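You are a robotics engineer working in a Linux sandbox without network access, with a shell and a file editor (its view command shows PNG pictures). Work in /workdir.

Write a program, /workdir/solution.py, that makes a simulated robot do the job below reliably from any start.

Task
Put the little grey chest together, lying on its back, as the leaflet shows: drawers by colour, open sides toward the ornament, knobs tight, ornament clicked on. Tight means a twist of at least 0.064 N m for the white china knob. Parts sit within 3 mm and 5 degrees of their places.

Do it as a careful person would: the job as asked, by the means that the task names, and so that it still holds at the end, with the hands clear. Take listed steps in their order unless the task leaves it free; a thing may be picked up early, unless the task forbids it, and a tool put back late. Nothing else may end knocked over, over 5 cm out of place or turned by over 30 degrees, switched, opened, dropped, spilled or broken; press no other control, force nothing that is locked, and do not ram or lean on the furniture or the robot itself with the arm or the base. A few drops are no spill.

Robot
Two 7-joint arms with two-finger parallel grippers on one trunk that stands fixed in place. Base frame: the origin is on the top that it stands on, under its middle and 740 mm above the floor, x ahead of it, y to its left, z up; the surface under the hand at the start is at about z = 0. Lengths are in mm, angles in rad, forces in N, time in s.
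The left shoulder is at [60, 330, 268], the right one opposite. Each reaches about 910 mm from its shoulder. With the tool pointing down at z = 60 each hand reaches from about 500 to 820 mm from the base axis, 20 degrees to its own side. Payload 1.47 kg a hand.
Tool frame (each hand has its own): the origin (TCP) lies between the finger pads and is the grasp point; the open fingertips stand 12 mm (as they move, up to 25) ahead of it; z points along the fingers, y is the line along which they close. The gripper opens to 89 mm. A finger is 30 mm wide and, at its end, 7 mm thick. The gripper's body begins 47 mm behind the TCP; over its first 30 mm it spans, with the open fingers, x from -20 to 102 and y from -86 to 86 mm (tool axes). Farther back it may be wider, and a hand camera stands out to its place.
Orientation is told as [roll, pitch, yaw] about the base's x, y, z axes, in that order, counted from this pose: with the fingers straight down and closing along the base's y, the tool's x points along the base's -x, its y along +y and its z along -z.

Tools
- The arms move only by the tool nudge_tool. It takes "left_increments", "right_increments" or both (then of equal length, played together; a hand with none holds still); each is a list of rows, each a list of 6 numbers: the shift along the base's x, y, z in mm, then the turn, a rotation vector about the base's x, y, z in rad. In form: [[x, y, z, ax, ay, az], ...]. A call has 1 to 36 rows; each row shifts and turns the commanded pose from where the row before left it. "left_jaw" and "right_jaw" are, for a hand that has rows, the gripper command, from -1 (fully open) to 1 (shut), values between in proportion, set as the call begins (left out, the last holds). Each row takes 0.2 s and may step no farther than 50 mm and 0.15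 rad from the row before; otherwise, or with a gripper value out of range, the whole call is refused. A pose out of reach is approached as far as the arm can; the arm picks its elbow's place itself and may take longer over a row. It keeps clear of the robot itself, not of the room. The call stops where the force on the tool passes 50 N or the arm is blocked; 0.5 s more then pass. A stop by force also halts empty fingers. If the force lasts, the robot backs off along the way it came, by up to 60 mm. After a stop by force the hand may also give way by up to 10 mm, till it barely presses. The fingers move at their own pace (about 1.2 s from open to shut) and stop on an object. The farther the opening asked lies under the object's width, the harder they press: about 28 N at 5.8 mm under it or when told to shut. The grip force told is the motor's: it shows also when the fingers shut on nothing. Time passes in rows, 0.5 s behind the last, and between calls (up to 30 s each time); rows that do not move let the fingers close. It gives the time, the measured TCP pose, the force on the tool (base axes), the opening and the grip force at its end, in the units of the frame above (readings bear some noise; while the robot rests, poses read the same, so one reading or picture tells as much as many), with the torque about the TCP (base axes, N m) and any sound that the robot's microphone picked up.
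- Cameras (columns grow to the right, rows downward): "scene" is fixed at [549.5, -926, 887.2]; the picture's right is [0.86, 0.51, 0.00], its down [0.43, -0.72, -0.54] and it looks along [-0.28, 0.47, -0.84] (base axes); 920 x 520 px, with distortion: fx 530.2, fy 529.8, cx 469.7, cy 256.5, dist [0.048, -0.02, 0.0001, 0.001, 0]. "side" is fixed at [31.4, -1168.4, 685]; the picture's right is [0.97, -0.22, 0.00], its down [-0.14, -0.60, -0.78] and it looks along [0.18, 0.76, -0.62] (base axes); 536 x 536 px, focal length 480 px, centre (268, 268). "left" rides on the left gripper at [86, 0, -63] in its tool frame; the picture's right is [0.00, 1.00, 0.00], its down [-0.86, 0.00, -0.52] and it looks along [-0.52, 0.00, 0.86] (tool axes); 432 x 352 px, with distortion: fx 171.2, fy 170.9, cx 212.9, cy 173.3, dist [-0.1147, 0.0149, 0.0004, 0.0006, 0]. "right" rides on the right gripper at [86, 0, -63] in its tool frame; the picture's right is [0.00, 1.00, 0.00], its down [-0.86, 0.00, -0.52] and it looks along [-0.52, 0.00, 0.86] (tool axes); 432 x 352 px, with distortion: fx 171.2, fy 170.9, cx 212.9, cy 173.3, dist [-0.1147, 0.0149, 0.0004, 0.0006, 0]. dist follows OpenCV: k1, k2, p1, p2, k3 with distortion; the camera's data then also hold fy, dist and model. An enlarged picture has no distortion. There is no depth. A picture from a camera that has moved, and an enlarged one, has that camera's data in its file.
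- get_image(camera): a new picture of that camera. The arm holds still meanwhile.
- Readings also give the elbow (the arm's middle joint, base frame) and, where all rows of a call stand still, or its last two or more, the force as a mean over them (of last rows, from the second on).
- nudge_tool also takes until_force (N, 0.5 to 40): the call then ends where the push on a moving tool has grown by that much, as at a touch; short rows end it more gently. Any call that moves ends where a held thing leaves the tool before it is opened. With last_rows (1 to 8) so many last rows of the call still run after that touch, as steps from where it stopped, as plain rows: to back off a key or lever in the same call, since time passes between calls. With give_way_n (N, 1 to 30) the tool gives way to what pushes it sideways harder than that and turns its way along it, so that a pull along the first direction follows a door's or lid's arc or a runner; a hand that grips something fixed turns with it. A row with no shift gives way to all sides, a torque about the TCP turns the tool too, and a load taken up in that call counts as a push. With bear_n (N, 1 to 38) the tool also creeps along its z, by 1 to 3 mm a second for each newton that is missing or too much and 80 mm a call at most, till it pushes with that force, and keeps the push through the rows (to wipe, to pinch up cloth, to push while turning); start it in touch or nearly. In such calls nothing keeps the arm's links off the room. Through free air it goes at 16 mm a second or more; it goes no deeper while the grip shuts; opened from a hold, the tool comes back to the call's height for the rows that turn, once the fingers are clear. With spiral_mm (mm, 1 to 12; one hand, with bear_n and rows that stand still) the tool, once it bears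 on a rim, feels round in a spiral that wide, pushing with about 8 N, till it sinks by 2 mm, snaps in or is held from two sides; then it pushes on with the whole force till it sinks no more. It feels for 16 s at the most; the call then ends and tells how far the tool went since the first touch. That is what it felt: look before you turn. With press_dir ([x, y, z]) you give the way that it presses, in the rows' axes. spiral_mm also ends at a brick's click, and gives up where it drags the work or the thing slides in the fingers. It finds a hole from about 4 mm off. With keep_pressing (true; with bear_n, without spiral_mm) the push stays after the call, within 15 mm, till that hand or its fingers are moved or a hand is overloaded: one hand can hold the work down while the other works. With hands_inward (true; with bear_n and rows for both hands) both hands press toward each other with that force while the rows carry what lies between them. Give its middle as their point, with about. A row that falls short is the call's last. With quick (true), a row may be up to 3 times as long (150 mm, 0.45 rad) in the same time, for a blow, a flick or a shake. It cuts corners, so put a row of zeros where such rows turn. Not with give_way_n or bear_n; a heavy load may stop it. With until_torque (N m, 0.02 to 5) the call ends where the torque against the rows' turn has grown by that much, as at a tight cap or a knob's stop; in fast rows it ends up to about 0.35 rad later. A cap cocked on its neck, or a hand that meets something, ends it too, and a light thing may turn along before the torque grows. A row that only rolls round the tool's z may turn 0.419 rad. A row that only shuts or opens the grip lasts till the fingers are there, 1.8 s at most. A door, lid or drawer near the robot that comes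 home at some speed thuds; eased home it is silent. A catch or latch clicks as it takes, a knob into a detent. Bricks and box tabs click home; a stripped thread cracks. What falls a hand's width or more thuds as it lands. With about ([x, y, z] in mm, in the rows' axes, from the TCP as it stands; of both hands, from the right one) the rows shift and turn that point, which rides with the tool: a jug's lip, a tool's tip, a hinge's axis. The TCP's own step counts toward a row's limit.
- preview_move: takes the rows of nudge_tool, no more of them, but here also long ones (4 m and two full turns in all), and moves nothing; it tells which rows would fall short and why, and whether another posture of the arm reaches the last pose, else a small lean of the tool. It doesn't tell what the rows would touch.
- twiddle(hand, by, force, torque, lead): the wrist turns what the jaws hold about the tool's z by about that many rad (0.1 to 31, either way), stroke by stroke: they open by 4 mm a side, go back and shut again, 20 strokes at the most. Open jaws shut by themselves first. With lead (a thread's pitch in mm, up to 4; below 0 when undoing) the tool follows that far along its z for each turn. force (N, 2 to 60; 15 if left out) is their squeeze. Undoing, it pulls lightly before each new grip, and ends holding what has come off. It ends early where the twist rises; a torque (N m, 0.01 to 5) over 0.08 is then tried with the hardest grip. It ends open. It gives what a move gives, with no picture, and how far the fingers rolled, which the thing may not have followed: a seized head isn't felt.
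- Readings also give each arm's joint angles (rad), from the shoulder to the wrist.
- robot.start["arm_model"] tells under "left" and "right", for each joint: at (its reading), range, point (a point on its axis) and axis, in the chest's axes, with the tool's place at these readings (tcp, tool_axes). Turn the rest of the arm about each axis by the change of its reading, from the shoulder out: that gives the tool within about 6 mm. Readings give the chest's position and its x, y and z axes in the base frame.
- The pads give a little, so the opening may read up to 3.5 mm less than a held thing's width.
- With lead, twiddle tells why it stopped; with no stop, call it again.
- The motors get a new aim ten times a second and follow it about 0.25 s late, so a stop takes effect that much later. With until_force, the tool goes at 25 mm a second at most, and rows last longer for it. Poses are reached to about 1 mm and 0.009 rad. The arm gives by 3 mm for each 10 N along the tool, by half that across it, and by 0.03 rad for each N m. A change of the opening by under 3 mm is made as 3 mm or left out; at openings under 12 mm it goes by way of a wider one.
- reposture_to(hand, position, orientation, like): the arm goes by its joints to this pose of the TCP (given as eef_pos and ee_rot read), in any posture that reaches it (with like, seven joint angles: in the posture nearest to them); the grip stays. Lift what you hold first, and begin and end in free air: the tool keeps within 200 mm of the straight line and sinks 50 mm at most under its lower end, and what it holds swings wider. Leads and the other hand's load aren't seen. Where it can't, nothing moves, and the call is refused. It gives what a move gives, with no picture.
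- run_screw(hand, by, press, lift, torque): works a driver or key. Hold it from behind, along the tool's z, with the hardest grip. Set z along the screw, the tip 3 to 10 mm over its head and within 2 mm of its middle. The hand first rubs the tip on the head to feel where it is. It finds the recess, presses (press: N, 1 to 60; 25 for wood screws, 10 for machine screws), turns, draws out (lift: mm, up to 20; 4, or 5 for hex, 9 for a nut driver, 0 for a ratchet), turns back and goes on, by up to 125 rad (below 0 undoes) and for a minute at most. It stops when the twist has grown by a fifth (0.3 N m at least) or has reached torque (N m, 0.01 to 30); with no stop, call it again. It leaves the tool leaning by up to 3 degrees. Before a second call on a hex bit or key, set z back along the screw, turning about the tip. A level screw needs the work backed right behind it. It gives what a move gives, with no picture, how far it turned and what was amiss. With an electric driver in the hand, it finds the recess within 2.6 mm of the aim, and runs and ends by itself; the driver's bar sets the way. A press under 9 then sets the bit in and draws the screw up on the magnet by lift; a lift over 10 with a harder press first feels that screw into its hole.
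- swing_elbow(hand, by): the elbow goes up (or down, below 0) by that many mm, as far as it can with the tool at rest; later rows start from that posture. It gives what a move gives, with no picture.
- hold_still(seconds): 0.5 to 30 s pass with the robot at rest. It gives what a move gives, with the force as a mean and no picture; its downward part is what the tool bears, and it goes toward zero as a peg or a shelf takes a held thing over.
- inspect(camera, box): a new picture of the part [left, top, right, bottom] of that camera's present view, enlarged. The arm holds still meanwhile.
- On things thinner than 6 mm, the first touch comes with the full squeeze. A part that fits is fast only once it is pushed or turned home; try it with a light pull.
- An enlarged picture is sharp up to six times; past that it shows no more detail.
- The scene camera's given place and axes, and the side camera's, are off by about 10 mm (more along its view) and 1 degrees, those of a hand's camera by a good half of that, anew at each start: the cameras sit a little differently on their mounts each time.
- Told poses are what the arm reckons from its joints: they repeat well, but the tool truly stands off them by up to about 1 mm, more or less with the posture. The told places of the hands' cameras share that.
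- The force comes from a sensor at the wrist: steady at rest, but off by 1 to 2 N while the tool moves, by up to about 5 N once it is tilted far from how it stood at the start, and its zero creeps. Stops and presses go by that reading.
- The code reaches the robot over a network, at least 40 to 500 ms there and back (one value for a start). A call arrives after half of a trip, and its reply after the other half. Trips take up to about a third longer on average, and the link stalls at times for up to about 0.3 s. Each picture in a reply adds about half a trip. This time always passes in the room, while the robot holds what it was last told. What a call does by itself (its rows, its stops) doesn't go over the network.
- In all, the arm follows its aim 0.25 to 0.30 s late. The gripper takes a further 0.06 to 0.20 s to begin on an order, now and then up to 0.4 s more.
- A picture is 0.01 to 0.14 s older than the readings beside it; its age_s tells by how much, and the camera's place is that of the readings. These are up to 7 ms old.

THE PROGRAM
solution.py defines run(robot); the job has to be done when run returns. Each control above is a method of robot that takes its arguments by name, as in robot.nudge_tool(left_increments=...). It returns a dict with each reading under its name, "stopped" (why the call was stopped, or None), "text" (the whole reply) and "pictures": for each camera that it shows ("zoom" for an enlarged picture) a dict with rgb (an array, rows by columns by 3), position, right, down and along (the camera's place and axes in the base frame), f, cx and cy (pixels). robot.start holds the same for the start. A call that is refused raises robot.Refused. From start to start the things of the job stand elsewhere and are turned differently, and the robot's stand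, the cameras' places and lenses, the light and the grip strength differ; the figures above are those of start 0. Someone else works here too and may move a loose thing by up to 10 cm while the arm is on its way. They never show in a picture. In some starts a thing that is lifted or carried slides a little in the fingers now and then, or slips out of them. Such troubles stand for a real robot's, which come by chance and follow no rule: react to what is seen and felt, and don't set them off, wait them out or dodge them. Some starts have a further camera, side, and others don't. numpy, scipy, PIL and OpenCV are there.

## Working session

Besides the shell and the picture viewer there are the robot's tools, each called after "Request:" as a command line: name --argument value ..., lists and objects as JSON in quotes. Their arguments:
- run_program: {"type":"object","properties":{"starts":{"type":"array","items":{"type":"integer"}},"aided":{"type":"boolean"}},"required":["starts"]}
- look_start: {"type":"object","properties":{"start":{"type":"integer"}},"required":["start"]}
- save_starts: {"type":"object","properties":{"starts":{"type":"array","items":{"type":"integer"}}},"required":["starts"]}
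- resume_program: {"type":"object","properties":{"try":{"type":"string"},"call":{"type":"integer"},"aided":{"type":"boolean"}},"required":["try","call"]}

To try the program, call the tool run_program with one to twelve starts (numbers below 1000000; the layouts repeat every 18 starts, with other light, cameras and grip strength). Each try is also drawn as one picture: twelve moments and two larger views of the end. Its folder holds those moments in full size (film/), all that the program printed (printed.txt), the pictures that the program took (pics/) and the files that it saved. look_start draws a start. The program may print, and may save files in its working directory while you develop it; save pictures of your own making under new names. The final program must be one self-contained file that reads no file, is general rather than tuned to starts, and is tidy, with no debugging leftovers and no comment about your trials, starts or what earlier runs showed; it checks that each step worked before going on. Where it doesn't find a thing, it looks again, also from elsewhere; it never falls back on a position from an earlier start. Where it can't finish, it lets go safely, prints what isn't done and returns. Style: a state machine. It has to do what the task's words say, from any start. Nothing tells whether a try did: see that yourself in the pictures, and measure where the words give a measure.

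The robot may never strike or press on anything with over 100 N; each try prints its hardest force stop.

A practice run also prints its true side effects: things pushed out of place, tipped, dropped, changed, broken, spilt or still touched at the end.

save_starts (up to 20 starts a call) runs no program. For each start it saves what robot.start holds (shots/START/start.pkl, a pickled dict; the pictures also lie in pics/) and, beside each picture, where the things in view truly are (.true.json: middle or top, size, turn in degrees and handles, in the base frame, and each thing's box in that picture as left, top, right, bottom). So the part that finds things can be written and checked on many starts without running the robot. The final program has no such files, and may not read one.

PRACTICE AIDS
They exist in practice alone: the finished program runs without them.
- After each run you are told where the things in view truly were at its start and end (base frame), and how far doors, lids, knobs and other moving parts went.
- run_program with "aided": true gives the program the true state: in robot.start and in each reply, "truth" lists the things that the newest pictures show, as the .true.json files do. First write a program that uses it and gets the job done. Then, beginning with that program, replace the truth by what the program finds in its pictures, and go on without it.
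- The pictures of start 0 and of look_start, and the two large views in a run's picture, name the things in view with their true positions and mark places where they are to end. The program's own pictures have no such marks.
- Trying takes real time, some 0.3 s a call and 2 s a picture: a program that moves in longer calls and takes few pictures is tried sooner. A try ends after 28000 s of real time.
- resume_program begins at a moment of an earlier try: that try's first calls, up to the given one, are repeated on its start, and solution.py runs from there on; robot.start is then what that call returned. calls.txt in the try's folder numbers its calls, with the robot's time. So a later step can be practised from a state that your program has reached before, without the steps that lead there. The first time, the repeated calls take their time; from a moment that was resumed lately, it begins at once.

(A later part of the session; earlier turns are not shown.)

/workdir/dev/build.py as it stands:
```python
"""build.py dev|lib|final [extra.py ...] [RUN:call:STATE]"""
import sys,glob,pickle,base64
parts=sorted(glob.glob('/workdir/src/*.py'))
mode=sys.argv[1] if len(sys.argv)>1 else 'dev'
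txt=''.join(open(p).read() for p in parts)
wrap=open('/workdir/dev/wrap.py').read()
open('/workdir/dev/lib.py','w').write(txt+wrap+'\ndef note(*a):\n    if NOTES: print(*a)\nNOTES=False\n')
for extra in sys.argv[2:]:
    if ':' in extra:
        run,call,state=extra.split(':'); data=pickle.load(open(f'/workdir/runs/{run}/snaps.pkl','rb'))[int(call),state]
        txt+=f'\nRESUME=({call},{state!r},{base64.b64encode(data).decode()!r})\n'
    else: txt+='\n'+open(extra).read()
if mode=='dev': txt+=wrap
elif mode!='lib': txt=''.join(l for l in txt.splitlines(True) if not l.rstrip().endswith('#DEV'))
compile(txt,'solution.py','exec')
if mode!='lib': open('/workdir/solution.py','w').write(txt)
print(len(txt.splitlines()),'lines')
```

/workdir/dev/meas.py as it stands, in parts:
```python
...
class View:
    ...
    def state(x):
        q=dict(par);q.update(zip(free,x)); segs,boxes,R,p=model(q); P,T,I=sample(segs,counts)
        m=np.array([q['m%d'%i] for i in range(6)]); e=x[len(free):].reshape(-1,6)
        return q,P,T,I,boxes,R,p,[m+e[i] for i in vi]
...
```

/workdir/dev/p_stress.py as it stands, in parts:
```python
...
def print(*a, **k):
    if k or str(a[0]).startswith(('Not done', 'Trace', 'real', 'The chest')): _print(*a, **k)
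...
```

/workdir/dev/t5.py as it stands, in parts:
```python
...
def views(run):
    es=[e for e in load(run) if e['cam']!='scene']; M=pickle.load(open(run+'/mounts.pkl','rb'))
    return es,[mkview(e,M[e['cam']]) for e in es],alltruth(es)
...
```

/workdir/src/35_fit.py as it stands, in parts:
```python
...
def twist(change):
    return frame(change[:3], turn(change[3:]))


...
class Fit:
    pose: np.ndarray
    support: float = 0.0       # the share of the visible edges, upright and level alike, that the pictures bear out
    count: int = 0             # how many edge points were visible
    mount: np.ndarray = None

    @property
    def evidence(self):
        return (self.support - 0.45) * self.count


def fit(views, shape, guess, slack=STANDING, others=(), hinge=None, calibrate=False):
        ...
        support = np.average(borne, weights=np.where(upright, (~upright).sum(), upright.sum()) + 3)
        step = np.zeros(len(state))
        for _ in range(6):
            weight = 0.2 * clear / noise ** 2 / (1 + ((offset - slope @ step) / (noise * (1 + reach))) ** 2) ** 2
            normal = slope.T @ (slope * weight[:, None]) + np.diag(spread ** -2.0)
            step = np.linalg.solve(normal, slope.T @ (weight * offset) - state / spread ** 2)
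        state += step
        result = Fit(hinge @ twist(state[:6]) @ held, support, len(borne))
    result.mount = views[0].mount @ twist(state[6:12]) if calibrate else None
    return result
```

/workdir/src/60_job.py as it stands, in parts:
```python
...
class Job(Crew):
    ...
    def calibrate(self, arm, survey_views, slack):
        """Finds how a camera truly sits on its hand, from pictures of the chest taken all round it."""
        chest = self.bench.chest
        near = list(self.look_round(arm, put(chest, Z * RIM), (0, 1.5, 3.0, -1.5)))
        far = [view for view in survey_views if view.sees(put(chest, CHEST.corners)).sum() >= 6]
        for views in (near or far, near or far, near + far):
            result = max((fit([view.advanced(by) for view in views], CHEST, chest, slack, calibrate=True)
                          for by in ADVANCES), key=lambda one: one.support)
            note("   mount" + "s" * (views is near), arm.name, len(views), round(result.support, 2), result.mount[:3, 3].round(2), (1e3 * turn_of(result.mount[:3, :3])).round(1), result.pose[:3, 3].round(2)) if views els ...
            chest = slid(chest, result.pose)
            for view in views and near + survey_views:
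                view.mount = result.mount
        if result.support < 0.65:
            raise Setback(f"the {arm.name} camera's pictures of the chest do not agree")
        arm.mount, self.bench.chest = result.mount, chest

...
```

```bash
cd /workdir; awk '/PICK left short divider/,/NEXT left short/' runs/029_start88/notes.txt | cut -c1-200 | head -n 60;  awk '/PICK right short divider/,/NEXT right short/' runs/029_start83/notes.txt | cut -c1-200 | head -n 40
```

```text
[239s n112 c112 r234] PICK left short divider
   errand right [-0.7  -0.31 -0.    2.32  0.    1.13 -2.04] 28 28 False [ 349. -574.    8.]
   seen 0.9 55 [ 0.188  0.698  0.     0.     0.    -0.003]
   close 0.95 174 [ 0.073 -0.517  0.746 -0.002  0.001  0.001]
   grip 6.1 [-0.17  0.31  0.04] [-0.4 -1.   0. ]
[262s n126 c126 r251] CARRY left short divider
   chest 0.95 263 [-0.43  -0.165 -0.092 -0.    -0.     0.   ]
[264s n129 c129 r254] AIM left short divider
   held 0 [0.76 0.77 0.9  0.81 0.71] 76 [-0.554  1.406 -0.019  0.    -0.    -0.003] [-0.028  1.424 -1.341  0.    -0.    -0.003]
   held 0 [0.81 0.85 0.95 0.84 0.92] 309 [ 1.514  1.507 -0.08   0.     0.    -0.001] [ 0.229  1.506 -2.163  0.001 -0.001 -0.002]
   chest 0.94 887 [ 0.392  0.235  0.694 -0.001 -0.004  0.   ]
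[269s n134 c134 r261] INSERT left short divider
   aimed [-0.2  0.2  3.1 -0.9  3.8  1.4] [-0.2 -0.9  0. ] [ 0.13 -0.03  0.  ]
   first False [-1.  -0.1 -0.9 -0.9  4.8  1.4] [-0.2 -0.7  0.6] [-0.05 -0.04  0.01] True
[274s n136 c136 r265] BACK_OFF left short divider
[275s n137 c137 r266] AIM left short divider
   held 0 [0.88 0.73 0.95 0.9  0.81] 75 [-1.321  0.908 -0.082  0.    -0.     0.002] [ 0.261  0.973 -1.343  0.    -0.     0.   ]
   held 0 [0.71 0.8  0.93 0.84 0.7 ] 313 [-0.292  1.115 -0.003  0.    -0.    -0.001] [ 0.684  1.156 -2.097  0.     0.001 -0.002]
   chest 0.94 888 [-0.191 -0.015  0.832 -0.002 -0.004  0.   ]
[277s n142 c142 r271] INSERT left short divider
   aimed [-0.4 -0.   3.1 -1.5  4.3  1.4] [-0.3 -1.  -0.1] [ 0.15 -0.04  0.  ]
   first True [-0.   0.1 -4.6 -1.5  4.3  1.4] [-0.1 -1.  -0.1] [-0.06 -0.02  0.01] False
   down [-0.2 -0.4 -4.9 -1.5  4.3  1.4] [-1.  -0.8  0.5] [-0.07 -0.04  0.  ] True
[288s n149 c149 r280] BACK_OFF left short divider
[289s n150 c150 r281] AIM left short divider
   held 2 [0.58 0.75 0.93 0.9  0.76] 76 [-0.129  0.893 -0.011  0.    -0.     0.   ] [-1.137  1.112 -0.442  0.    -0.014 -0.004]
   held 1 [0.73 0.92 0.94 0.82 0.93] 311 [ 0.046  1.078 -0.079  0.     0.    -0.   ] [ 1.056  1.111 -1.784  0.     0.004 -0.001]
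   chest 0.94 885 [ 0.142 -0.086  0.605 -0.001 -0.004 -0.   ]
[291s n155 c155 r286] INSERT left short divider
   aimed [-0.4  1.8  2.2  4.1  1.5  1.2] [-0.1 -0.9 -0.1] [ 0.13 -0.02  0.  ]
   first False [-0.8  1.8  0.9  5.1  1.5  1.2] [-0.3 -1.   0.7] [-0.02 -0.07  0.  ] True
[299s n161 c161 r292] BACK_OFF left short divider
[300s n162 c162 r293] AIM left short divider
   held 0 [0.64 0.73 0.88 0.88 0.85] 77 [-0.407  0.98  -0.016  0.    -0.     0.002] [ 0.16   1.13  -1.424  0.    -0.    -0.001]
   held 1 [0.8  0.92 0.92 0.83 0.82] 313 [-0.554  1.188  0.032  0.    -0.001  0.001] [-0.262  1.213 -1.564  0.    -0.005  0.   ]
   chest 0.94 879 [-0.015  0.045  0.907 -0.001 -0.004  0.   ]
[302s n167 c167 r299] INSERT left short divider
   aimed [-0.3 -1.2  2.4 -1.8  2.8  0.3] [-0.2 -0.9  0. ] [ 0.13 -0.03  0.  ]
   first False [-0.3 -1.4 -1.2 -1.8  2.8  0.3] [-0.1 -0.9  0.2] [-0.02  0.    0.  ] True
[307s n169 c169 r303] BACK_OFF left short divider
[308s n170 c170 r303] AIM left short divider
   held 0 [0.72 0.73 0.86 0.86 0.75] 76 [ 0.038  1.248 -0.04   0.    -0.    -0.001] [ 0.42   1.274 -0.94   0.    -0.    -0.001]
   held 0 [0.75 0.82 0.94 0.83 0.83] 308 [-0.368  1.618 -0.011  0.    -0.    -0.   ] [ 0.514  1.648 -1.99   0.     0.001 -0.001]
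   chest 0.94 890 [-0.011  0.148  0.678 -0.001 -0.004  0.   ]
[310s n175 c175 r309] INSERT left short divider
   aimed [ 1.  -0.2  2.7 -1.9  0.4  0.6] [-0.2 -0.8  0.1] [ 0.11 -0.03  0.  ]
   first True [ 0.7 -0.3 -3.8 -1.9  0.4  0.6] [-0.3 -1.   0.2] [ 0.01 -0.04  0.  ] False
   down [  1.   -0.3 -47.8  -1.9  -1.6   0.6] [-0.2 -1.   0.1] [ 0.   -0.02  0.01] False
[322s n179 c179 r318] CHECK left short divider
   press None -0.54 [-0.7 -1.   1. ]
[331s n183 c183 r323] NEXT left short divider
[284s n128 c128 r228] PICK right short divider
   errand right [ 0.28 -0.46  0.    2.45  0.    1.16  1.85] 21 28 False [ 385. -236.    8.]
   seen 0.95 51 [-0.056  0.799  0.     0.     0.    -0.005]
   close 0.97 170 [-0.412  0.023  0.001  0.001 -0.     0.002]
   grip 5.9 [ 0.45 -0.14  0.74] [ 0.3 -0.6  0.2]
[309s n141 c141 r244] CARRY right short divider
   chest 0.91 211 [-0.068 -0.36  -0.194  0.     0.    -0.001]
[311s n144 c144 r248] AIM right short divider
   held 1 [0.82 0.96 0.93 0.89 0.87] 69 [ 0.687  0.408  0.016  0.    -0.     0.001] [ 1.434  0.381 -2.074  0.    -0.001  0.001]
   held 1 [0.72 0.88 0.82 0.83 0.65] 290 [ 1.093  0.985 -0.174 -0.    -0.     0.001] [-0.011  0.942  5.411 -0.    -0.003  0.002]
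   chest 0.93 804 [-0.673  0.521  0.388  0.003 -0.     0.001]
   held 1 [0.85 0.95 0.93 0.91 0.9 ] 69 [ 1.198  0.853 -0.075  0.     0.     0.   ] [ 0.481  0.847  5.467  0.    -0.001 -0.   ]
   held 1 [0.78 0.91 0.93 0.89 0.92] 310 [ 0.862  1.06   0.078 -0.     0.     0.001] [ 1.306  1.074  1.514 -0.    -0.003  0.001]
   chest 0.93 803 [-0.084  0.071  0.618  0.004 -0.    -0.   ]
[320s n154 c154 r261] INSERT right short divider
   aimed [ 0.8  0.2  3.   0.2 -2.7  1.8] [ 0.2 -0.7  0.2] [0.07 0.04 0.  ]
   first False [-0.7 -0.4 -0.   0.2 -0.7  1.8] [ 0.4 -0.7 -0.1] [-0.05  0.01 -0.01] True
[329s n160 c160 r268] BACK_OFF right short divider
[330s n161 c161 r270] AIM right short divider
   held 1 [0.79 0.94 0.94 0.95 0.93] 69 [ 2.614  1.134  0.084 -0.     0.     0.   ] [ 0.428  1.138  5.305  0.    -0.001 -0.   ]
   held 1 [0.8  0.91 0.93 0.88 0.88] 309 [ 1.969  1.145 -0.059 -0.    -0.002 -0.001] [ 1.429  1.155  1.735 -0.    -0.001  0.   ]
   chest 0.93 809 [-0.048 -0.131  0.26   0.003 -0.     0.   ]
   held 0 [0.81 0.78 0.93 0.93 0.93] 68 [ 1.123  1.031  0.068  0.     0.    -0.   ] [ 1.75   1.015  1.95   0.    -0.001  0.   ]
   held 0 [0.69 0.76 0.93 0.88 0.91] 303 [ 1.141  1.126 -0.003 -0.    -0.    -0.   ] [ 1.288  1.119 -0.705 -0.     0.     0.   ]
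   chest 0.93 803 [ 0.048 -0.119  0.376  0.003 -0.     0.   ]
[334s n171 c171 r280] INSERT right short divider
   aimed [-1.2  0.5  3.1  2.3  1.9  2.6] [ 0.2 -0.4 -0.2] [0.06 0.04 0.  ]
   first True [-0.6 -0.  -4.2  2.3  1.9  2.6] [ 0.1 -0.3 -0.3] [ 0.   -0.03  0.01] False
   down [ -0.2  -0.3 -29.5   2.3   1.9   2.6] [ 0.1 -0.4  0. ] [ 0.   -0.03  0.  ] True
[348s n178 c178 r290] BACK_OFF right short divider
[351s n179 c179 r293] AIM right short divider
   held 1 [0.8  0.94 0.94 0.94 0.86] 69 [1.301 0.973 0.043 0.    0.    0.   ] [ 0.452  0.972  5.52   0.    -0.001 -0.   ]
   held 2 [0.77 0.84 0.9  0.88 0.88] 302 [ 0.91   1.045 -0.048 -0.    -0.    -0.002] [-0.365  0.923  5.574 -0.    -0.005  0.   ]
   chest 0.94 812 [0.093 0.174 0.34  0.003 0.    0.001]
[352s n184 c184 r297] INSERT right short divider
   aimed [ 0.3 -0.8  2.6 -4.9 -3.4 -6. ] [ 0.3 -0.2  0. ] [0.04 0.05 0.  ]
   first True [ 0.3 -0.6 -3.7 -4.9 -3.4 -6. ] [ 0.1 -0.4  0. ] [-0.05 -0.03  0.  ] False
   down [  0.4  -0.5 -54.   -2.9  -3.4  -6. ] [ 0.2 -0.4 -0.3] [-0.05  0.    0.  ] False
[367s n190 c190 r308] CHECK right short divider
   press None -0.24 [ 0.3 -0.5  0.8]
```

```bash
cd /workdir; python - <<'EOF'
from dev.ed import *
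sub('60_job.py','for view in views and near + survey_views:','for view in near + survey_views:')
sub('60_job.py',' if views else 0  #DEV','  #DEV')
sub('35_fit.py','''    mount: np.ndarray = None
''','''    mount: np.ndarray = field(default_factory=frame)
''')
sub('35_fit.py','''    result.mount = views[0].mount @ twist(state[6:12]) if calibrate else None
    return result
''','''    return replace(result, mount=views[0].mount @ twist(state[6:12])) if calibrate else result
''')
EOF
python dev/build.py lib; sed -n '/def calibrate/,/def next/p' src/60_job.py | grep -v '#DEV'; cd dev; export OMP_NUM_THREADS=1 OPENBLAS_NUM_THREADS=1; (timeout 250 python t61.py 0 9 7 > /tmp/a0.txt 2>&1 &); timeout 250 python t61.py 1 9 7 > /tmp/a1.txt 2>&1; sleep 8; cat /tmp/a0.txt /tmp/a1.txt | sed 's/\[\[.*\]\]//'
```

```text
2232 lines
    def calibrate(self, arm, survey_views, slack):
        """Finds how a camera truly sits on its hand, from pictures of the chest taken all round it."""
        chest = self.bench.chest
        near = list(self.look_round(arm, put(chest, Z * RIM), (0, 1.5, 3.0, -1.5)))
        far = [view for view in survey_views if view.sees(put(chest, CHEST.corners)).sum() >= 6]
        for views in (near or far, near or far, near + far):
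            result = max((fit([view.advanced(by) for view in views], CHEST, chest, slack, calibrate=True)
                          for by in ADVANCES), key=lambda one: one.support)
            chest = slid(chest, result.pose)
            for view in near + survey_views:
                view.mount = result.mount
        if result.support < 0.65:
            raise Setback(f"the {arm.name} camera's pictures of the chest do not agree")
        arm.mount, self.bench.chest = result.mount, chest

    def next(self):
026_start54 [-9, -3] ok [0.  0.1 0.2]  [(4, 0.88), (4, 0.87), (9, 0.85), (4, 0.87), (4, 0.87), (6, 0.85)] t10
026_start56 [7, -5] ok [0.1 0.  0.1]  [(4, 0.82), (4, 0.82), (9, 0.76), (4, 0.82), (4, 0.82), (6, 0.8)] t12
026_start58 [6, 9] ok [0.1 0.  0.2]  [(4, 0.82), (4, 0.82), (9, 0.81), (4, 0.86), (4, 0.86), (6, 0.84)] t11
026_start60 [-2, 7] ok [0.  0.2 0.4]  [(4, 0.85), (4, 0.85), (9, 0.83), (3, 0.9), (3, 0.9), (4, 0.89)] t10
026_start62 [4, 4] ok [0.1 0.1 0.1]  [(4, 0.85), (4, 0.84), (9, 0.85), (4, 0.82), (4, 0.82), (6, 0.82)] t10
026_start64 [-7, 7] ok [0.1 0.1 0.1]  [(4, 0.85), (4, 0.85), (7, 0.84), (4, 0.84), (4, 0.84), (7, 0.83)] t9
027_start66 [1, 9] ok [0.1 0.  0.1]  [(4, 0.84), (4, 0.84), (8, 0.84), (4, 0.86), (4, 0.85), (6, 0.85)] t10
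027_start68 [-5, 3] ok [0.  0.  0.1]  [(4, 0.85), (4, 0.85), (9, 0.83), (4, 0.84), (4, 0.83), (6, 0.82)] t9
027_start70 [8, -3] ok [0.  0.1 0.2]  [(4, 0.86), (4, 0.86), (9, 0.86), (4, 0.9), (4, 0.9), (6, 0.87)] t10
027_start73 [8, -3] ok [0.2 0.  0.1]  [(4, 0.86), (4, 0.86), (9, 0.86), (4, 0.87), (4, 0.87), (6, 0.86)] t9
027_start81 [-7, -4] ok [0.1 0.1 0.2]  [(4, 0.85), (4, 0.85), (7, 0.85), (4, 0.82), (4, 0.82), (7, 0.79)] t10
029_start85 [-7, 4] ok [0.  0.1 0.1]  [(4, 0.88), (4, 0.88), (9, 0.85), (4, 0.88), (4, 0.88), (6, 0.84)] t10
029_start87 [2, 5] ok [0.1 0.1 0.1]  [(4, 0.84), (4, 0.84), (8, 0.85), (4, 0.86), (4, 0.86), (7, 0.85)] t10
029_start91 [-4, -5] ok [0.2 0.1 0.2]  [(4, 0.8), (4, 0.8), (9, 0.78), (4, 0.84), (4, 0.85), (6, 0.85)] t9
bad 0 of 14
026_start55 [6, 1] ok [0.1 0.1 0.1]  [(4, 0.85), (4, 0.85), (8, 0.83), (4, 0.86), (4, 0.86), (6, 0.86)] t9
026_start59 [5, -7] ok [0.1 0.1 0. ]  [(4, 0.88), (4, 0.88), (7, 0.86), (4, 0.84), (4, 0.84), (7, 0.85)] t12
026_start61 [5, 7] ok [0.  0.  0.1]  [(4, 0.87), (4, 0.87), (8, 0.85), (4, 0.83), (4, 0.83), (6, 0.85)] t10
026_start65 [-6, -1] ok [0.1 0.  0.1]  [(4, 0.84), (4, 0.84), (8, 0.83), (4, 0.89), (4, 0.89), (7, 0.87)] t10
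027_start67 [-2, 1] ok [0.  0.  0.1]  [(4, 0.89), (4, 0.89), (9, 0.86), (4, 0.9), (4, 0.9), (6, 0.88)] t10
027_start69 [-9, -2] ok [0.1 0.1 0.1]  [(4, 0.79), (4, 0.78), (8, 0.79), (4, 0.87), (4, 0.87), (7, 0.86)] t9
027_start71 [3, -8] ok [0.  0.1 0.1]  [(4, 0.87), (4, 0.88), (8, 0.86), (4, 0.84), (4, 0.84), (7, 0.84)] t10
027_start75 [-1, 5] ok [0.1 0.  0.1]  [(4, 0.86), (4, 0.86), (9, 0.84), (4, 0.87), (4, 0.87), (6, 0.84)] t9
027_start82 [-8, -5] ok [0.1 0.  0.2]  [(4, 0.86), (4, 0.86), (7, 0.85), (4, 0.85), (4, 0.85), (7, 0.84)] t10
029_start84 [-6, 7] ok [0.  0.  0.1]  [(4, 0.84), (4, 0.84), (8, 0.83), (4, 0.86), (4, 0.86), (6, 0.85)] t9
029_start86 [6, 6] ok [0.1 0.1 0.1]  [(4, 0.81), (4, 0.81), (9, 0.78), (4, 0.87), (4, 0.87), (6, 0.87)] t10
029_start88 [4, 2] ok [0.  0.1 0.1]  [(4, 0.9), (4, 0.9), (9, 0.89), (4, 0.9), (4, 0.9), (6, 0.87)] t10
029_start90 [2, 9] ok [0.  0.1 0.1]  [(4, 0.84), (4, 0.84), (9, 0.83), (4, 0.87), (4, 0.87), (6, 0.85)] t10
029_start92 [9, -5] ok [0.  0.1 0.1]  [(4, 0.87), (4, 0.87), (9, 0.83), (4, 0.86), (4, 0.86), (6, 0.85)] t9
bad 0 of 14
```

```bash
cd /workdir; cat dev/mont.py | head -30; ls runs/029_start83/film; ls runs/029_start83 | head; tail -n 12 runs/029_start83/notes.txt | cut -c1-160; for s in 83 84 85 86 87 88 89 90 91 92; do echo $s $(awk '/CLICK ornament/,0' runs/029_start$s/notes.txt | grep "press" | cut -c1-40 | tr '\n' ' '); done
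```

```text
import sys,cv2,numpy as np
# mont.py out cols scale files...
out,cols,sc=sys.argv[1],int(sys.argv[2]),float(sys.argv[3]); fs=sys.argv[4:]
ims=[cv2.imread(f) for f in fs]
H=max(i.shape[0] for i in ims);W=max(i.shape[1] for i in ims)
H=int(H*sc);W=int(W*sc)
rows=(len(ims)+cols-1)//cols
o=np.zeros((rows*H,cols*W,3),np.uint8)
for k,(i,f) in enumerate(zip(ims,fs)):
    i=cv2.resize(i,(int(i.shape[1]*sc),int(i.shape[0]*sc)),interpolation=cv2.INTER_CUBIC if sc>1 else cv2.INTER_AREA)
    cv2.putText(i,f.split('/')[-1][:-4],(3,14),0,.5,(0,255,255),1)
    o[k//cols*H:k//cols*H+i.shape[0],k%cols*W:k%cols*W+i.shape[1]]=i
cv2.imwrite(out,o)
00_0s.png
01_47s.png
02_97s.png
03_165s.png
04_294s.png
05_455s.png
06_703s.png
07_871s.png
08_1132s.png
09_1518s.png
10_1937s.png
11_2381s.png
calls.txt
film
film.png
log.jsonl
notes.txt
pics
printed.txt
snaps.pkl
solution.py
   chest 0.83 840 [-0.001  0.208  0.555 -0.001 -0.001  0.003]
[2346s n779 c779 r2164] INSERT ornament
   aimed [-0.1 -0.2  2.2  4.   4.9  0.9] [-1.  -0.5  1.2] [ 0.09 -0.12  0.  ]
   first True [ 0.   0.  -2.8  4.   4.9  0.9] [-0.5 -1.   0.8] [-0.02  0.04 -0.01] False
   down [ 0.   0.  -2.8  4.   4.9  0.9] [-0.7 -1.2  0.8] [ 0.    0.02 -0.01] False
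[2354s n783 c783 r2173] CLICK ornament
   press 33 1.96 [-0.8 -0.5  1.7]
   pressed 0.46 [-10.   12.3  34. ] True
[2364s n789 c789 r2185] CHECK ornament
   press None 0.56 [-1.4 -0.3  2. ]
[2370s n793 c793 r2190] NEXT ornament
[2370s n793 c793 r2190] FINISH 
83 press 33 1.96 [-0.8 -0.5 1.7] pressed 0.46 [-10. 12.3 34. ] True press None 0.56 [-1.4 -0.3 2. ]
84 press 33 2.86 [-0.1 -2.2 0.9] pressed 1.46 [-12.3 6.9 32.9] True press None 1.56 [-0.4 -1.8 1. ]
85 press 33 1.66 [ 0.8 -1.3 0.7] pressed 0.46 [-13.3 -4.3 32.9] True press None 0.46 [ 0.7 -1.1 1. ]
86 press 33 1.86 [-0.5 1.4 1.5] pressed 0.56 [-16.3 6.4 34.4] True press None 0.56 [-0.3 1. 1.3]
87 press 33 1.96 [1.3 0.2 2. ] pressed 0.36 [ -7.2 -12. 33.8] True press None 0.66 [1. 0.3 1.9]
88 press 33 2.06 [-1.2 -2.9 1.5] pressed 0.66 [-16.2 -6.7 34.2] True press None 0.56 [-0.7 -2.6 0.9]
89 press 33 1.66 [0.5 0.1 0.6] pressed 0.46 [-10.6 -10.8 33.7] True press None 0.56 [0.7 0.4 0.6]
90 press 33 1.96 [-0.7 0.6 1. ] pressed 0.76 [-14.1 -0.8 31.6] True press None 0.76 [-0.1 0.4 0.7]
91 press 33 2.26 [-0.7 0.1 1.7] pressed 0.76 [-12.5 6.5 30.3] True press None 0.96 [-1. 0. 2.]
92 press 33 1.86 [-0.2 -1.3 0.3] pressed 0.16 [-14.1 2. 32.5] True press None 0.36 [-0.3 -1.3 0.5]
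```

```bash
cd /workdir; python dev/build.py final; grep -n "note(\|snapshot\|DEV\|truth\|open(\|pickle\|TODO\|debug" solution.py; awk 'length>120' solution.py | wc -l; grep -n " $" solution.py | wc -l; grep -n -i "start\b\|trial\|run \|earlier" solution.py | grep '#\|"""'; python - <<'EOF'
import ast,re,builtins
src=open('/workdir/solution.py').read(); t=ast.parse(src)
names=[n.id for n in ast.walk(t) if isinstance(n,ast.Name) and isinstance(n.ctx,ast.Load)]+[n.attr for n in ast.walk(t) if isinstance(n,ast.Attribute) and isinstance(n.ctx,ast.Load)]
used=set(names)
defs=[n.name for n in ast.walk(t) if isinstance(n,(ast.FunctionDef,ast.ClassDef))]
stores={n.id for n in ast.walk(t) if isinstance(n,ast.Name) and isinstance(n.ctx,ast.Store)}|{n.attr for n in ast.walk(t) if isinstance(n,ast.Attribute) and isinstance(n.ctx,ast.Store)}
imports=[a.asname or a.name for n in ast.walk(t) if isinstance(n,(ast.Import,ast.ImportFrom)) for a in n.names]
print('unused defs',[d for d in defs if d not in used and d.upper() not in used and not d.startswith('__')])
print('unused stores',[s for s in stores if s not in used]); print('unused imports',[i for i in imports if i not in used])
args={a.arg for n in ast.walk(t) if isinstance(n,ast.arguments) for a in n.args+n.kwonlyargs+[x for x in (n.vararg,n.kwarg) if x]}|{n.name for n in ast.walk(t) if isinstance(n,ast.ExceptHandler)}
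print('undefined',{n.id for n in ast.walk(t) if isinstance(n,ast.Name)}-stores-set(defs)-set(imports)-args-set(dir(builtins)))
# locals stored but never read within their function
for f in ast.walk(t):
    if isinstance(f,ast.FunctionDef):
        st={n.id for n in ast.walk(f) if isinstance(n,ast.Name) and isinstance(n.ctx,ast.Store)}; ld={n.id for n in ast.walk(f) if isinstance(n,ast.Name) and isinstance(n.ctx,ast.Load)}
        un=st-ld-{'_'}; ua={a.arg for a in f.args.args}-ld-{'self'}
        if un or ua: print(f.name,un,ua)
EOF
grep -c "" solution.py; cp solution.py dev/final_030.py
```

```text
2200 lines
0
0
unused defs []
unused stores ['_']
unused imports []
undefined set()
2200
```

Request:
run_program --starts '[93,94,95,96,97,98,99,100,101,102]'

```text
start 93: the program ran to its end; ended at 2016 s after 692 calls; force stops 0; side effects: none; picture: runs/030_start93/film.png
truly, at the start (base frame, mm): little grey chest middle [278.0, 201.0, 39.0], turned -89.0 degrees; long divider middle [427.0, -65.0, 41.0], turned -91.0 degrees; short divider middle [347.0, -63.0, 41.0], turned -91.0 degrees; short divider middle [387.0, -64.0, 41.0], turned -91.0 degrees; small pink drawer middle [391.0, 397.0, 40.0], turned -108.0 degrees; small yellow drawer middle [219.0, 372.0, 40.0], turned -137.0 degrees; small green drawer middle [314.0, 534.0, 40.0], turned -54.0 degrees; small teal drawer middle [442.0, 522.0, 40.0], turned 84.0 degrees; small blue drawer middle [141.0, 477.0, 40.0], turned 159.0 degrees; small purple drawer middle [307.0, 430.0, 40.0], turned -110.0 degrees; white china knob middle [112.0, 138.0, 13.0], turned 155.0 degrees; white china knob middle [216.0, 46.0, 13.0], turned -72.0 degrees; white china knob middle [151.0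, -115.0, 13.0], turned 29.0 degrees; white china knob middle [412.0, 156.0, 13.0], turned -105.0 degrees; white china knob middle [270.0, 24.0, 13.0], turned 4.0 degrees; white china knob middle [261.0, -117.0, 13.0], turned 5.0 degrees
truly, at the end (base frame, mm): little grey chest middle [278.0, 201.0, 39.0], turned -90.0 degrees; long divider middle [271.0, 201.0, 38.0], turned -90.0 degrees; short divider middle [271.0, 233.0, 38.0], turned 0.0 degrees; short divider middle [271.0, 169.0, 38.0], turned 0.0 degrees; small pink drawer middle [299.0, 265.0, 45.0], turned -89.0 degrees; small yellow drawer middle [299.0, 201.0, 45.0], turned -89.0 degrees; small green drawer middle [299.0, 137.0, 45.0], turned -89.0 degrees; small teal drawer middle [243.0, 265.0, 45.0], turned -89.0 degrees; small blue drawer middle [243.0, 201.0, 45.0], turned -89.0 degrees; small purple drawer middle [243.0, 137.0, 45.0], turned -89.0 degrees; white china knob middle [243.0, 265.0, 88.0], turned 157.0 degrees; white china knob middle [243.0, 137.0, 88.0], turned -40.0 degrees; white china knob middle [243.0, 201.0, 88.0], turned 64.0 degrees; white china knob middle [299.0, 137.0, 88.0], turned -102.0 degrees; white china knob middle [299.0, 265.0, 88.0], turned 36.0 degrees; white china knob middle [299.0, 201.0, 88.0], turned 36.0 degrees
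PICK: the fingers closed to 0 mm, not on the yellow drawer
The chest is put together.

start 94: the program ran to its end; ended at 2082 s after 731 calls; force stops 0; side effects: none; picture: runs/030_start94/film.png
truly, at the start (base frame, mm): little grey chest middle [329.0, -251.0, 39.0], turned -90.0 degrees; long divider middle [447.0, -540.0, 41.0], turned -85.0 degrees; short divider middle [367.0, -547.0, 41.0], turned -85.0 degrees; short divider middle [407.0, -544.0, 41.0], turned -85.0 degrees; small pink drawer middle [431.0, -93.0, 40.0], turned 88.0 degrees; small yellow drawer middle [113.0, -218.0, 40.0], turned -45.0 degrees; small green drawer middle [208.0, -57.0, 40.0], turned -102.0 degrees; small teal drawer middle [331.0, 43.0, 40.0], turned 128.0 degrees; small blue drawer middle [109.0, -84.0, 40.0], turned 71.0 degrees; small purple drawer middle [345.0, -40.0, 40.0], turned -86.0 degrees; white china knob middle [185.0, -365.0, 13.0], turned 172.0 degrees; white china knob middle [115.0, -511.0, 13.0], turned 10.0 degrees; white china knob middle [162.0, -558.0, 13.0], turned 99.0 degrees; white china knob middle [302.0, -396.0, 13.0], turned 131.0 degrees; white china knob middle [218.0, -493.0, 13.0], turned -85.0 degrees; white china knob middle [307.0, -611.0, 13.0], turned -28.0 degrees
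truly, at the end (base frame, mm): little grey chest middle [329.0, -250.0, 39.0], turned -90.0 degrees; long divider middle [322.0, -250.0, 38.0], turned -90.0 degrees; short divider middle [322.0, -218.0, 38.0], turned 0.0 degrees; short divider middle [322.0, -282.0, 38.0], turned 0.0 degrees; small pink drawer middle [351.0, -186.0, 45.0], turned -90.0 degrees; small yellow drawer middle [350.0, -250.0, 45.0], turned -90.0 degrees; small green drawer middle [350.0, -314.0, 45.0], turned -90.0 degrees; small teal drawer middle [295.0, -186.0, 45.0], turned -89.0 degrees; small blue drawer middle [294.0, -250.0, 45.0], turned -89.0 degrees; small purple drawer middle [294.0, -314.0, 45.0], turned -89.0 degrees; white china knob middle [294.0, -314.0, 88.0], turned -3.0 degrees; white china knob middle [294.0, -250.0, 88.0], turned -110.0 degrees; white china knob middle [351.0, -186.0, 88.0], turned -171.0 degrees; white china knob middle [295.0, -186.0, 88.0], turned -106.0 degrees; white china knob middle [350.0, -314.0, 88.0], turned 96.0 degrees; white china knob middle [350.0, -250.0, 88.0], turned 32.0 degrees
PICK: the fingers closed to 0 mm, not on the purple drawer's knob
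The chest is put together.

start 95: the program ran to its end; ended at 1994 s after 660 calls; force stops 0; side effects: none; picture: runs/030_start95/film.png
truly, at the start (base frame, mm): little grey chest middle [296.0, 29.0, 39.0], turned -79.0 degrees; long divider middle [463.0, -205.0, 41.0], turned -99.0 degrees; short divider middle [384.0, -192.0, 41.0], turned -99.0 degrees; short divider middle [424.0, -199.0, 41.0], turned -99.0 degrees; small pink drawer middle [459.0, 160.0, 40.0], turned -26.0 degrees; small yellow drawer middle [216.0, 218.0, 40.0], turned -80.0 degrees; small green drawer middle [315.0, 250.0, 40.0], turned 99.0 degrees; small teal drawer middle [443.0, 369.0, 40.0], turned 17.0 degrees; small blue drawer middle [215.0, 330.0, 40.0], turned 166.0 degrees; small purple drawer middle [436.0, 274.0, 40.0], turned -134.0 degrees; white china knob middle [102.0, -80.0, 13.0], turned -171.0 degrees; white china knob middle [177.0, -236.0, 13.0], turned -93.0 degrees; white china knob middle [193.0, -317.0, 13.0], turned -138.0 degrees; white china knob middle [303.0, -159.0, 13.0], turned -69.0 degrees; white china knob middle [240.0, -184.0, 13.0], turned -68.0 degrees; white china knob middle [352.0, -292.0, 13.0], turned 178.0 degrees
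truly, at the end (base frame, mm): little grey chest middle [296.0, 29.0, 39.0], turned -79.0 degrees; long divider middle [289.0, 28.0, 38.0], turned -79.0 degrees; short divider middle [283.0, 59.0, 38.0], turned 11.0 degrees; short divider middle [295.0, -4.0, 38.0], turned 11.0 degrees; small pink drawer middle [305.0, 95.0, 45.0], turned -79.0 degrees; small yellow drawer middle [317.0, 33.0, 45.0], turned -79.0 degrees; small green drawer middle [328.0, -30.0, 45.0], turned -79.0 degrees; small teal drawer middle [250.0, 85.0, 45.0], turned -79.0 degrees; small blue drawer middle [262.0, 22.0, 45.0], turned -79.0 degrees; small purple drawer middle [274.0, -41.0, 45.0], turned -79.0 degrees; white china knob middle [250.0, 85.0, 88.0], turned -129.0 degrees; white china knob middle [328.0, -30.0, 88.0], turned -82.0 degrees; white china knob middle [262.0, 22.0, 88.0], turned 84.0 degrees; white china knob middle [305.0, 95.0, 88.0], turned -58.0 degrees; white china knob middle [274.0, -41.0, 88.0], turned -57.0 degrees; white china knob middle [317.0, 33.0, 88.0], turned -140.0 degrees
The chest is put together.

start 96: the program ran to its end; ended at 2374 s after 846 calls; force stops 0; side effects: none; picture: runs/030_start96/film.png
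truly, at the start (base frame, mm): little grey chest middle [321.0, -406.0, 39.0], turned 175.0 degrees; long divider middle [467.0, -663.0, 41.0], turned -85.0 degrees; short divider middle [388.0, -671.0, 41.0], turned -85.0 degrees; short divider middle [428.0, -667.0, 41.0], turned -85.0 degrees; small pink drawer middle [432.0, -235.0, 40.0], turned -92.0 degrees; small yellow drawer middle [222.0, -241.0, 40.0], turned 31.0 degrees; small green drawer middle [310.0, -83.0, 40.0], turned 109.0 degrees; small teal drawer middle [478.0, -108.0, 40.0], turned 10.0 degrees; small blue drawer middle [107.0, -173.0, 40.0], turned -65.0 degrees; small purple drawer middle [327.0, -186.0, 40.0], turned -89.0 degrees; white china knob middle [121.0, -463.0, 13.0], turned -85.0 degrees; white china knob middle [168.0, -641.0, 13.0], turned 35.0 degrees; white china knob middle [210.0, -568.0, 13.0], turned 166.0 degrees; white china knob middle [397.0, -566.0, 13.0], turned 109.0 degrees; white china knob middle [275.0, -570.0, 13.0], turned 78.0 degrees; white china knob middle [349.0, -758.0, 13.0], turned -36.0 degrees
truly, at the end (base frame, mm): little grey chest middle [320.0, -409.0, 39.0], turned 175.0 degrees; long divider middle [320.0, -402.0, 38.0], turned 175.0 degrees; short divider middle [288.0, -399.0, 38.0], turned -95.0 degrees; short divider middle [352.0, -405.0, 38.0], turned -95.0 degrees; small pink drawer middle [381.0, -436.0, 45.0], turned 175.0 degrees; small yellow drawer middle [317.0, -430.0, 45.0], turned 175.0 degrees; small green drawer middle [254.0, -424.0, 45.0], turned 175.0 degrees; small teal drawer middle [386.0, -380.0, 45.0], turned 176.0 degrees; small blue drawer middle [322.0, -375.0, 45.0], turned 176.0 degrees; small purple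 drawer middle [259.0, -369.0, 45.0], turned 175.0 degrees; white china knob middle [259.0, -369.0, 88.0], turned -92.0 degrees; white china knob middle [386.0, -380.0, 88.0], turned 95.0 degrees; white china knob middle [381.0, -436.0, 88.0], turned -137.0 degrees; white china knob middle [322.0, -375.0, 88.0], turned 134.0 degrees; white china knob middle [317.0, -430.0, 88.0], turned 104.0 degrees; white china knob middle [254.0, -424.0, 88.0], turned -11.0 degrees
PICK: the fingers closed to 0 mm, not on the yellow drawer
SET_ASIDE: the blue drawer left the fingers
CARRY: the teal drawer left the fingers
AIM: the chest is not where it was
The chest is put together.

start 97: the program ran to its end; ended at 2038 s after 676 calls; force stops 0; side effects: none; picture: runs/030_start97/film.png
truly, at the start (base frame, mm): little grey chest middle [359.0, 128.0, 39.0], turned -47.0 degrees; long divider middle [453.0, -156.0, 41.0], turned -102.0 degrees; short divider middle [375.0, -140.0, 41.0], turned -102.0 degrees; short divider middle [414.0, -148.0, 41.0], turned -102.0 degrees; small pink drawer middle [382.0, 331.0, 40.0], turned -81.0 degrees; small yellow drawer middle [192.0, 323.0, 40.0], turned -72.0 degrees; small green drawer middle [357.0, 436.0, 40.0], turned -14.0 degrees; small teal drawer middle [448.0, 454.0, 40.0], turned -149.0 degrees; small blue drawer middle [179.0, 441.0, 40.0], turned 85.0 degrees; small purple drawer middle [276.0, 346.0, 40.0], turned -14.0 degrees; white china knob middle [167.0, 49.0, 13.0], turned -73.0 degrees; white china knob middle [72.0, -90.0, 13.0], turned -93.0 degrees; white china knob middle [118.0, -143.0, 13.0], turned -100.0 degrees; white china knob middle [181.0, -38.0, 13.0], turned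 -126.0 degrees; white china knob middle [368.0, -43.0, 13.0], turned -174.0 degrees; white china knob middle [305.0, -95.0, 13.0], turned 68.0 degrees
truly, at the end (base frame, mm): little grey chest middle [359.0, 128.0, 39.0], turned -47.0 degrees; long divider middle [354.0, 123.0, 38.0], turned -47.0 degrees; short divider middle [376.0, 100.0, 38.0], turned -137.0 degrees; short divider middle [332.0, 146.0, 38.0], turned -137.0 degrees; small pink drawer middle [331.0, 189.0, 45.0], turned -46.0 degrees; small yellow drawer middle [374.0, 142.0, 45.0], turned -47.0 degrees; small green drawer middle [418.0, 96.0, 45.0], turned -47.0 degrees; small teal drawer middle [290.0, 150.0, 45.0], turned -46.0 degrees; small blue drawer middle [334.0, 104.0, 45.0], turned -46.0 degrees; small purple drawer middle [377.0, 58.0, 45.0], turned -46.0 degrees; white china knob middle [418.0, 96.0, 88.0], turned -28.0 degrees; white china knob middle [334.0, 104.0, 88.0], turned 13.0 degrees; white china knob middle [290.0, 150.0, 88.0], turned -56.0 degrees; white china knob middle [331.0, 189.0, 88.0], turned -81.0 degrees; white china knob middle [377.0, 58.0, 88.0], turned -129.0 degrees; white china knob middle [374.0, 142.0, 88.0], turned 112.0 degrees
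The chest is put together.

start 98: the program ran to its end; ended at 2055 s after 683 calls; force stops 0; side effects: none; picture: runs/030_start98/film.png
truly, at the start (base frame, mm): little grey chest middle [323.0, -251.0, 39.0], turned -176.0 degrees; long divider middle [415.0, -447.0, 41.0], turned -56.0 degrees; short divider middle [349.0, -492.0, 41.0], turned -56.0 degrees; short divider middle [382.0, -470.0, 41.0], turned -56.0 degrees; small pink drawer middle [417.0, -103.0, 40.0], turned -69.0 degrees; small yellow drawer middle [84.0, -163.0, 40.0], turned -132.0 degrees; small green drawer middle [198.0, -75.0, 40.0], turned 107.0 degrees; small teal drawer middle [301.0, 44.0, 40.0], turned -92.0 degrees; small blue drawer middle [165.0, 37.0, 40.0], turned -11.0 degrees; small purple drawer middle [307.0, -92.0, 40.0], turned -107.0 degrees; white china knob middle [166.0, -451.0, 13.0], turned -136.0 degrees; white china knob middle [131.0, -535.0, 13.0], turned 53.0 degrees; white china knob middle [200.0, -651.0, 13.0], turned 177.0 degrees; white china knob middle [151.0, -384.0, 13.0], turned -2.0 degrees; white china knob middle [272.0, -402.0, 13.0], turned -77.0 degrees; white china knob middle [251.0, -536.0, 13.0], turned -92.0 degrees
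truly, at the end (base frame, mm): little grey chest middle [323.0, -250.0, 39.0], turned -176.0 degrees; long divider middle [323.0, -243.0, 38.0], turned 4.0 degrees; short divider middle [290.0, -245.0, 38.0], turned -86.0 degrees; short divider middle [354.0, -241.0, 38.0], turned -86.0 degrees; small pink drawer middle [388.0, -267.0, 45.0], turned -176.0 degrees; small yellow drawer middle [324.0, -271.0, 45.0], turned -176.0 degrees; small green drawer middle [261.0, -275.0, 45.0], turned -177.0 degrees; small teal drawer middle [384.0, -211.0, 45.0], turned -175.0 degrees; small blue drawer middle [321.0, -215.0, 45.0], turned -175.0 degrees; small purple drawer middle [257.0, -219.0, 45.0], turned -175.0 degrees; white china knob middle [257.0, -219.0, 88.0], turned 170.0 degrees; white china knob middle [321.0, -215.0, 88.0], turned -63.0 degrees; white china knob middle [388.0, -267.0, 88.0], turned -119.0 degrees; white china knob middle [324.0, -271.0, 88.0], turned -117.0 degrees; white china knob middle [384.0, -211.0, 88.0], turned 110.0 degrees; white china knob middle [261.0, -275.0, 88.0], turned -28.0 degrees
The chest is put together.

start 99: the program ran to its end; ended at 2175 s after 744 calls; force stops 0; side effects: none; picture: runs/030_start99/film.png
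truly, at the start (base frame, mm): little grey chest middle [316.0, -23.0, 39.0], turned -93.0 degrees; long divider middle [426.0, -285.0, 41.0], turned -88.0 degrees; short divider middle [346.0, -288.0, 41.0], turned -88.0 degrees; short divider middle [386.0, -287.0, 41.0], turned -88.0 degrees; small pink drawer middle [404.0, 156.0, 40.0], turned -89.0 degrees; small yellow drawer middle [113.0, 78.0, 40.0], turned 53.0 degrees; small green drawer middle [270.0, 281.0, 40.0], turned -18.0 degrees; small teal drawer middle [459.0, 280.0, 40.0], turned 67.0 degrees; small blue drawer middle [200.0, 159.0, 40.0], turned 7.0 degrees; small purple drawer middle [314.0, 160.0, 40.0], turned -82.0 degrees; white china knob middle [241.0, -209.0, 13.0], turned -139.0 degrees; white china knob middle [79.0, -97.0, 13.0], turned -105.0 degrees; white china knob middle [176.0, -158.0, 13.0], turned 168.0 degrees; white china knob middle [335.0, -171.0, 13.0], turned -4.0 degrees; white china knob middle [284.0, -258.0, 13.0], turned 0.0 degrees; white china knob middle [265.0, -340.0, 13.0], turned -115.0 degrees
truly, at the end (base frame, mm): little grey chest middle [316.0, -23.0, 39.0], turned -93.0 degrees; long divider middle [310.0, -23.0, 38.0], turned -93.0 degrees; short divider middle [311.0, 9.0, 38.0], turned -3.0 degrees; short divider middle [308.0, -55.0, 38.0], turned -3.0 degrees; small pink drawer middle [341.0, 40.0, 45.0], turned -92.0 degrees; small yellow drawer middle [337.0, -24.0, 45.0], turned -93.0 degrees; small green drawer middle [334.0, -88.0, 45.0], turned -93.0 degrees; small teal drawer middle [285.0, 43.0, 45.0], turned -92.0 degrees; small blue drawer middle [282.0, -22.0, 45.0], turned -93.0 degrees; small purple drawer middle [278.0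, -85.0, 45.0], turned -93.0 degrees; white china knob middle [341.0, 40.0, 88.0], turned -112.0 degrees; white china knob middle [285.0, 43.0, 88.0], turned -76.0 degrees; white china knob middle [282.0, -22.0, 88.0], turned -164.0 degrees; white china knob middle [278.0, -85.0, 88.0], turned 17.0 degrees; white china knob middle [337.0, -24.0, 88.0], turned 27.0 degrees; white china knob middle [334.0, -88.0, 88.0], turned 55.0 degrees
PICK: the fingers closed to 0 mm, not on the purple drawer
PICK: the purple drawer left the fingers
The chest is put together.

start 100: the program ran to its end; ended at 2057 s after 722 calls; force stops 0; side effects: none; picture: runs/030_start100/film.png
truly, at the start (base frame, mm): little grey chest middle [317.0, 32.0, 39.0], turned -89.0 degrees; long divider middle [423.0, -205.0, 41.0], turned -96.0 degrees; short divider middle [344.0, -197.0, 41.0], turned -96.0 degrees; short divider middle [384.0, -201.0, 41.0], turned -96.0 degrees; small pink drawer middle [428.0, 203.0, 40.0], turned -84.0 degrees; small yellow drawer middle [121.0, 143.0, 40.0], turned -125.0 degrees; small green drawer middle [382.0, 346.0, 40.0], turned -40.0 degrees; small teal drawer middle [533.0, 303.0, 40.0], turned -11.0 degrees; small blue drawer middle [293.0, 302.0, 40.0], turned 157.0 degrees; small purple drawer middle [325.0, 217.0, 40.0], turned -157.0 degrees; white china knob middle [90.0, -46.0, 13.0], turned -140.0 degrees; white china knob middle [34.0, -112.0, 13.0], turned -1.0 degrees; white china knob middle [226.0, -281.0, 13.0], turned -146.0 degrees; white china knob middle [181.0, -59.0, 13.0], turned 103.0 degrees; white china knob middle [182.0, -130.0, 13.0], turned 87.0 degrees; white china knob middle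 [373.0, -312.0, 13.0], turned -17.0 degrees
truly, at the end (base frame, mm): little grey chest middle [317.0, 32.0, 39.0], turned -89.0 degrees; long divider middle [310.0, 32.0, 38.0], turned -89.0 degrees; short divider middle [309.0, 64.0, 38.0], turned 1.0 degrees; short divider middle [310.0, 0.0, 38.0], turned 1.0 degrees; small pink drawer middle [337.0, 96.0, 45.0], turned -89.0 degrees; small yellow drawer middle [338.0, 32.0, 45.0], turned -89.0 degrees; small green drawer middle [339.0, -32.0, 45.0], turned -88.0 degrees; small teal drawer middle [281.0, 95.0, 45.0], turned -89.0 degrees; small blue drawer middle [282.0, 31.0, 45.0], turned -88.0 degrees; small purple drawer middle [283.0, -32.0, 45.0], turned -89.0 degrees; white china knob middle [338.0, 32.0, 88.0], turned -168.0 degrees; white china knob middle [281.0, 95.0, 88.0], turned 63.0 degrees; white china knob middle [339.0, -32.0, 88.0], turned -114.0 degrees; white china knob middle [283.0, -32.0, 88.0], turned 105.0 degrees; white china knob middle [282.0, 31.0, 88.0], turned 119.0 degrees; white china knob middle [337.0, 96.0, 88.0], turned 44.0 degrees
The chest is put together.

start 101: the program ran to its end; ended at 2073 s after 695 calls; force stops 0; side effects: none; picture: runs/030_start101/film.png
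truly, at the start (base frame, mm): little grey chest middle [320.0, 79.0, 39.0], turned 178.0 degrees; long divider middle [425.0, -235.0, 41.0], turned -90.0 degrees; short divider middle [345.0, -235.0, 41.0], turned -90.0 degrees; short divider middle [385.0, -235.0, 41.0], turned -90.0 degrees; small pink drawer middle [447.0, 225.0, 40.0], turned -153.0 degrees; small yellow drawer middle [147.0, 208.0, 40.0], turned -123.0 degrees; small green drawer middle [346.0, 309.0, 40.0], turned 96.0 degrees; small teal drawer middle [456.0, 364.0, 40.0], turned -155.0 degrees; small blue drawer middle [227.0, 303.0, 40.0], turned 127.0 degrees; small purple drawer middle [279.0, 214.0, 40.0], turned -88.0 degrees; white china knob middle [192.0, -175.0, 13.0], turned -141.0 degrees; white china knob middle [181.0, -244.0, 13.0], turned -103.0 degrees; white china knob middle [222.0, -323.0, 13.0], turned -145.0 degrees; white china knob middle [195.0, -120.0, 13.0], turned -135.0 degrees; white china knob middle [365.0, -105.0, 13.0], turned -156.0 degrees; white china knob middle [341.0, -380.0, 13.0], turned -166.0 degrees
truly, at the end (base frame, mm): little grey chest middle [320.0, 79.0, 39.0], turned 178.0 degrees; long divider middle [320.0, 85.0, 38.0], turned -2.0 degrees; short divider middle [352.0, 84.0, 38.0], turned -92.0 degrees; short divider middle [288.0, 87.0, 38.0], turned -92.0 degrees; small pink drawer middle [383.0, 55.0, 45.0], turned 178.0 degrees; small yellow drawer middle [319.0, 58.0, 45.0], turned 178.0 degrees; small green drawer middle [255.0, 60.0, 45.0], turned 179.0 degrees; small teal drawer middle [385.0, 111.0, 45.0], turned 178.0 degrees; small blue drawer middle [321.0, 113.0, 45.0], turned 179.0 degrees; small purple drawer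 middle [257.0, 116.0, 45.0], turned 178.0 degrees; white china knob middle [319.0, 58.0, 88.0], turned -113.0 degrees; white china knob middle [255.0, 60.0, 88.0], turned -78.0 degrees; white china knob middle [257.0, 116.0, 88.0], turned 93.0 degrees; white china knob middle [385.0, 111.0, 88.0], turned -103.0 degrees; white china knob middle [321.0, 113.0, 88.0], turned -127.0 degrees; white china knob middle [383.0, 55.0, 88.0], turned -114.0 degrees
The chest is put together.

start 102: the program ran to its end; ended at 2122 s after 680 calls; force stops 0; side effects: none; picture: runs/030_start102/film.png
truly, at the start (base frame, mm): little grey chest middle [356.0, 101.0, 39.0], turned -92.0 degrees; long divider middle [421.0, -146.0, 41.0], turned -69.0 degrees; short divider middle [346.0, -175.0, 41.0], turned -69.0 degrees; short divider middle [384.0, -161.0, 41.0], turned -69.0 degrees; small pink drawer middle [405.0, 292.0, 40.0], turned 68.0 degrees; small yellow drawer middle [191.0, 297.0, 40.0], turned 162.0 degrees; small green drawer middle [338.0, 436.0, 40.0], turned -80.0 degrees; small teal drawer middle [435.0, 413.0, 40.0], turned -66.0 degrees; small blue drawer middle [213.0, 379.0, 40.0], turned 15.0 degrees; small purple drawer middle [302.0, 276.0, 40.0], turned -95.0 degrees; white china knob middle [198.0, -8.0, 13.0], turned 77.0 degrees; white china knob middle [187.0, -100.0, 13.0], turned -68.0 degrees; white china knob middle [83.0, -35.0, 13.0], turned -101.0 degrees; white china knob middle [196.0, 83.0, 13.0], turned -174.0 degrees; white china knob middle [206.0, -54.0, 13.0], turned -96.0 degrees; white china knob middle [279.0, -205.0, 13.0], turned -84.0 degrees
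truly, at the end (base frame, mm): little grey chest middle [357.0, 101.0, 39.0], turned -93.0 degrees; long divider middle [350.0, 101.0, 38.0], turned -93.0 degrees; short divider middle [348.0, 69.0, 38.0], turned -3.0 degrees; short divider middle [351.0, 133.0, 38.0], turned -3.0 degrees; small pink drawer middle [381.0, 164.0, 45.0], turned -93.0 degrees; small yellow drawer middle [378.0, 100.0, 45.0], turned -93.0 degrees; small green drawer middle [375.0, 37.0, 45.0], turned -93.0 degrees; small teal drawer middle [325.0, 167.0, 45.0], turned -93.0 degrees; small blue drawer middle [322.0, 103.0, 45.0], turned -93.0 degrees; small purple drawer middle [319.0, 39.0, 45.0], turned -92.0 degrees; white china knob middle [381.0, 164.0, 88.0], turned 104.0 degrees; white china knob middle [319.0, 39.0, 88.0], turned -39.0 degrees; white china knob middle [325.0, 167.0, 88.0], turned -162.0 degrees; white china knob middle [322.0, 103.0, 88.0], turned -176.0 degrees; white china knob middle [375.0, 37.0, 88.0], turned -68.0 degrees; white china knob middle [378.0, 100.0, 88.0], turned -57.0 degrees
PICK: the fingers closed to 0 mm, not on the blue drawer
PICK: the right arm cannot go down from this posture
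The chest is put together.
```

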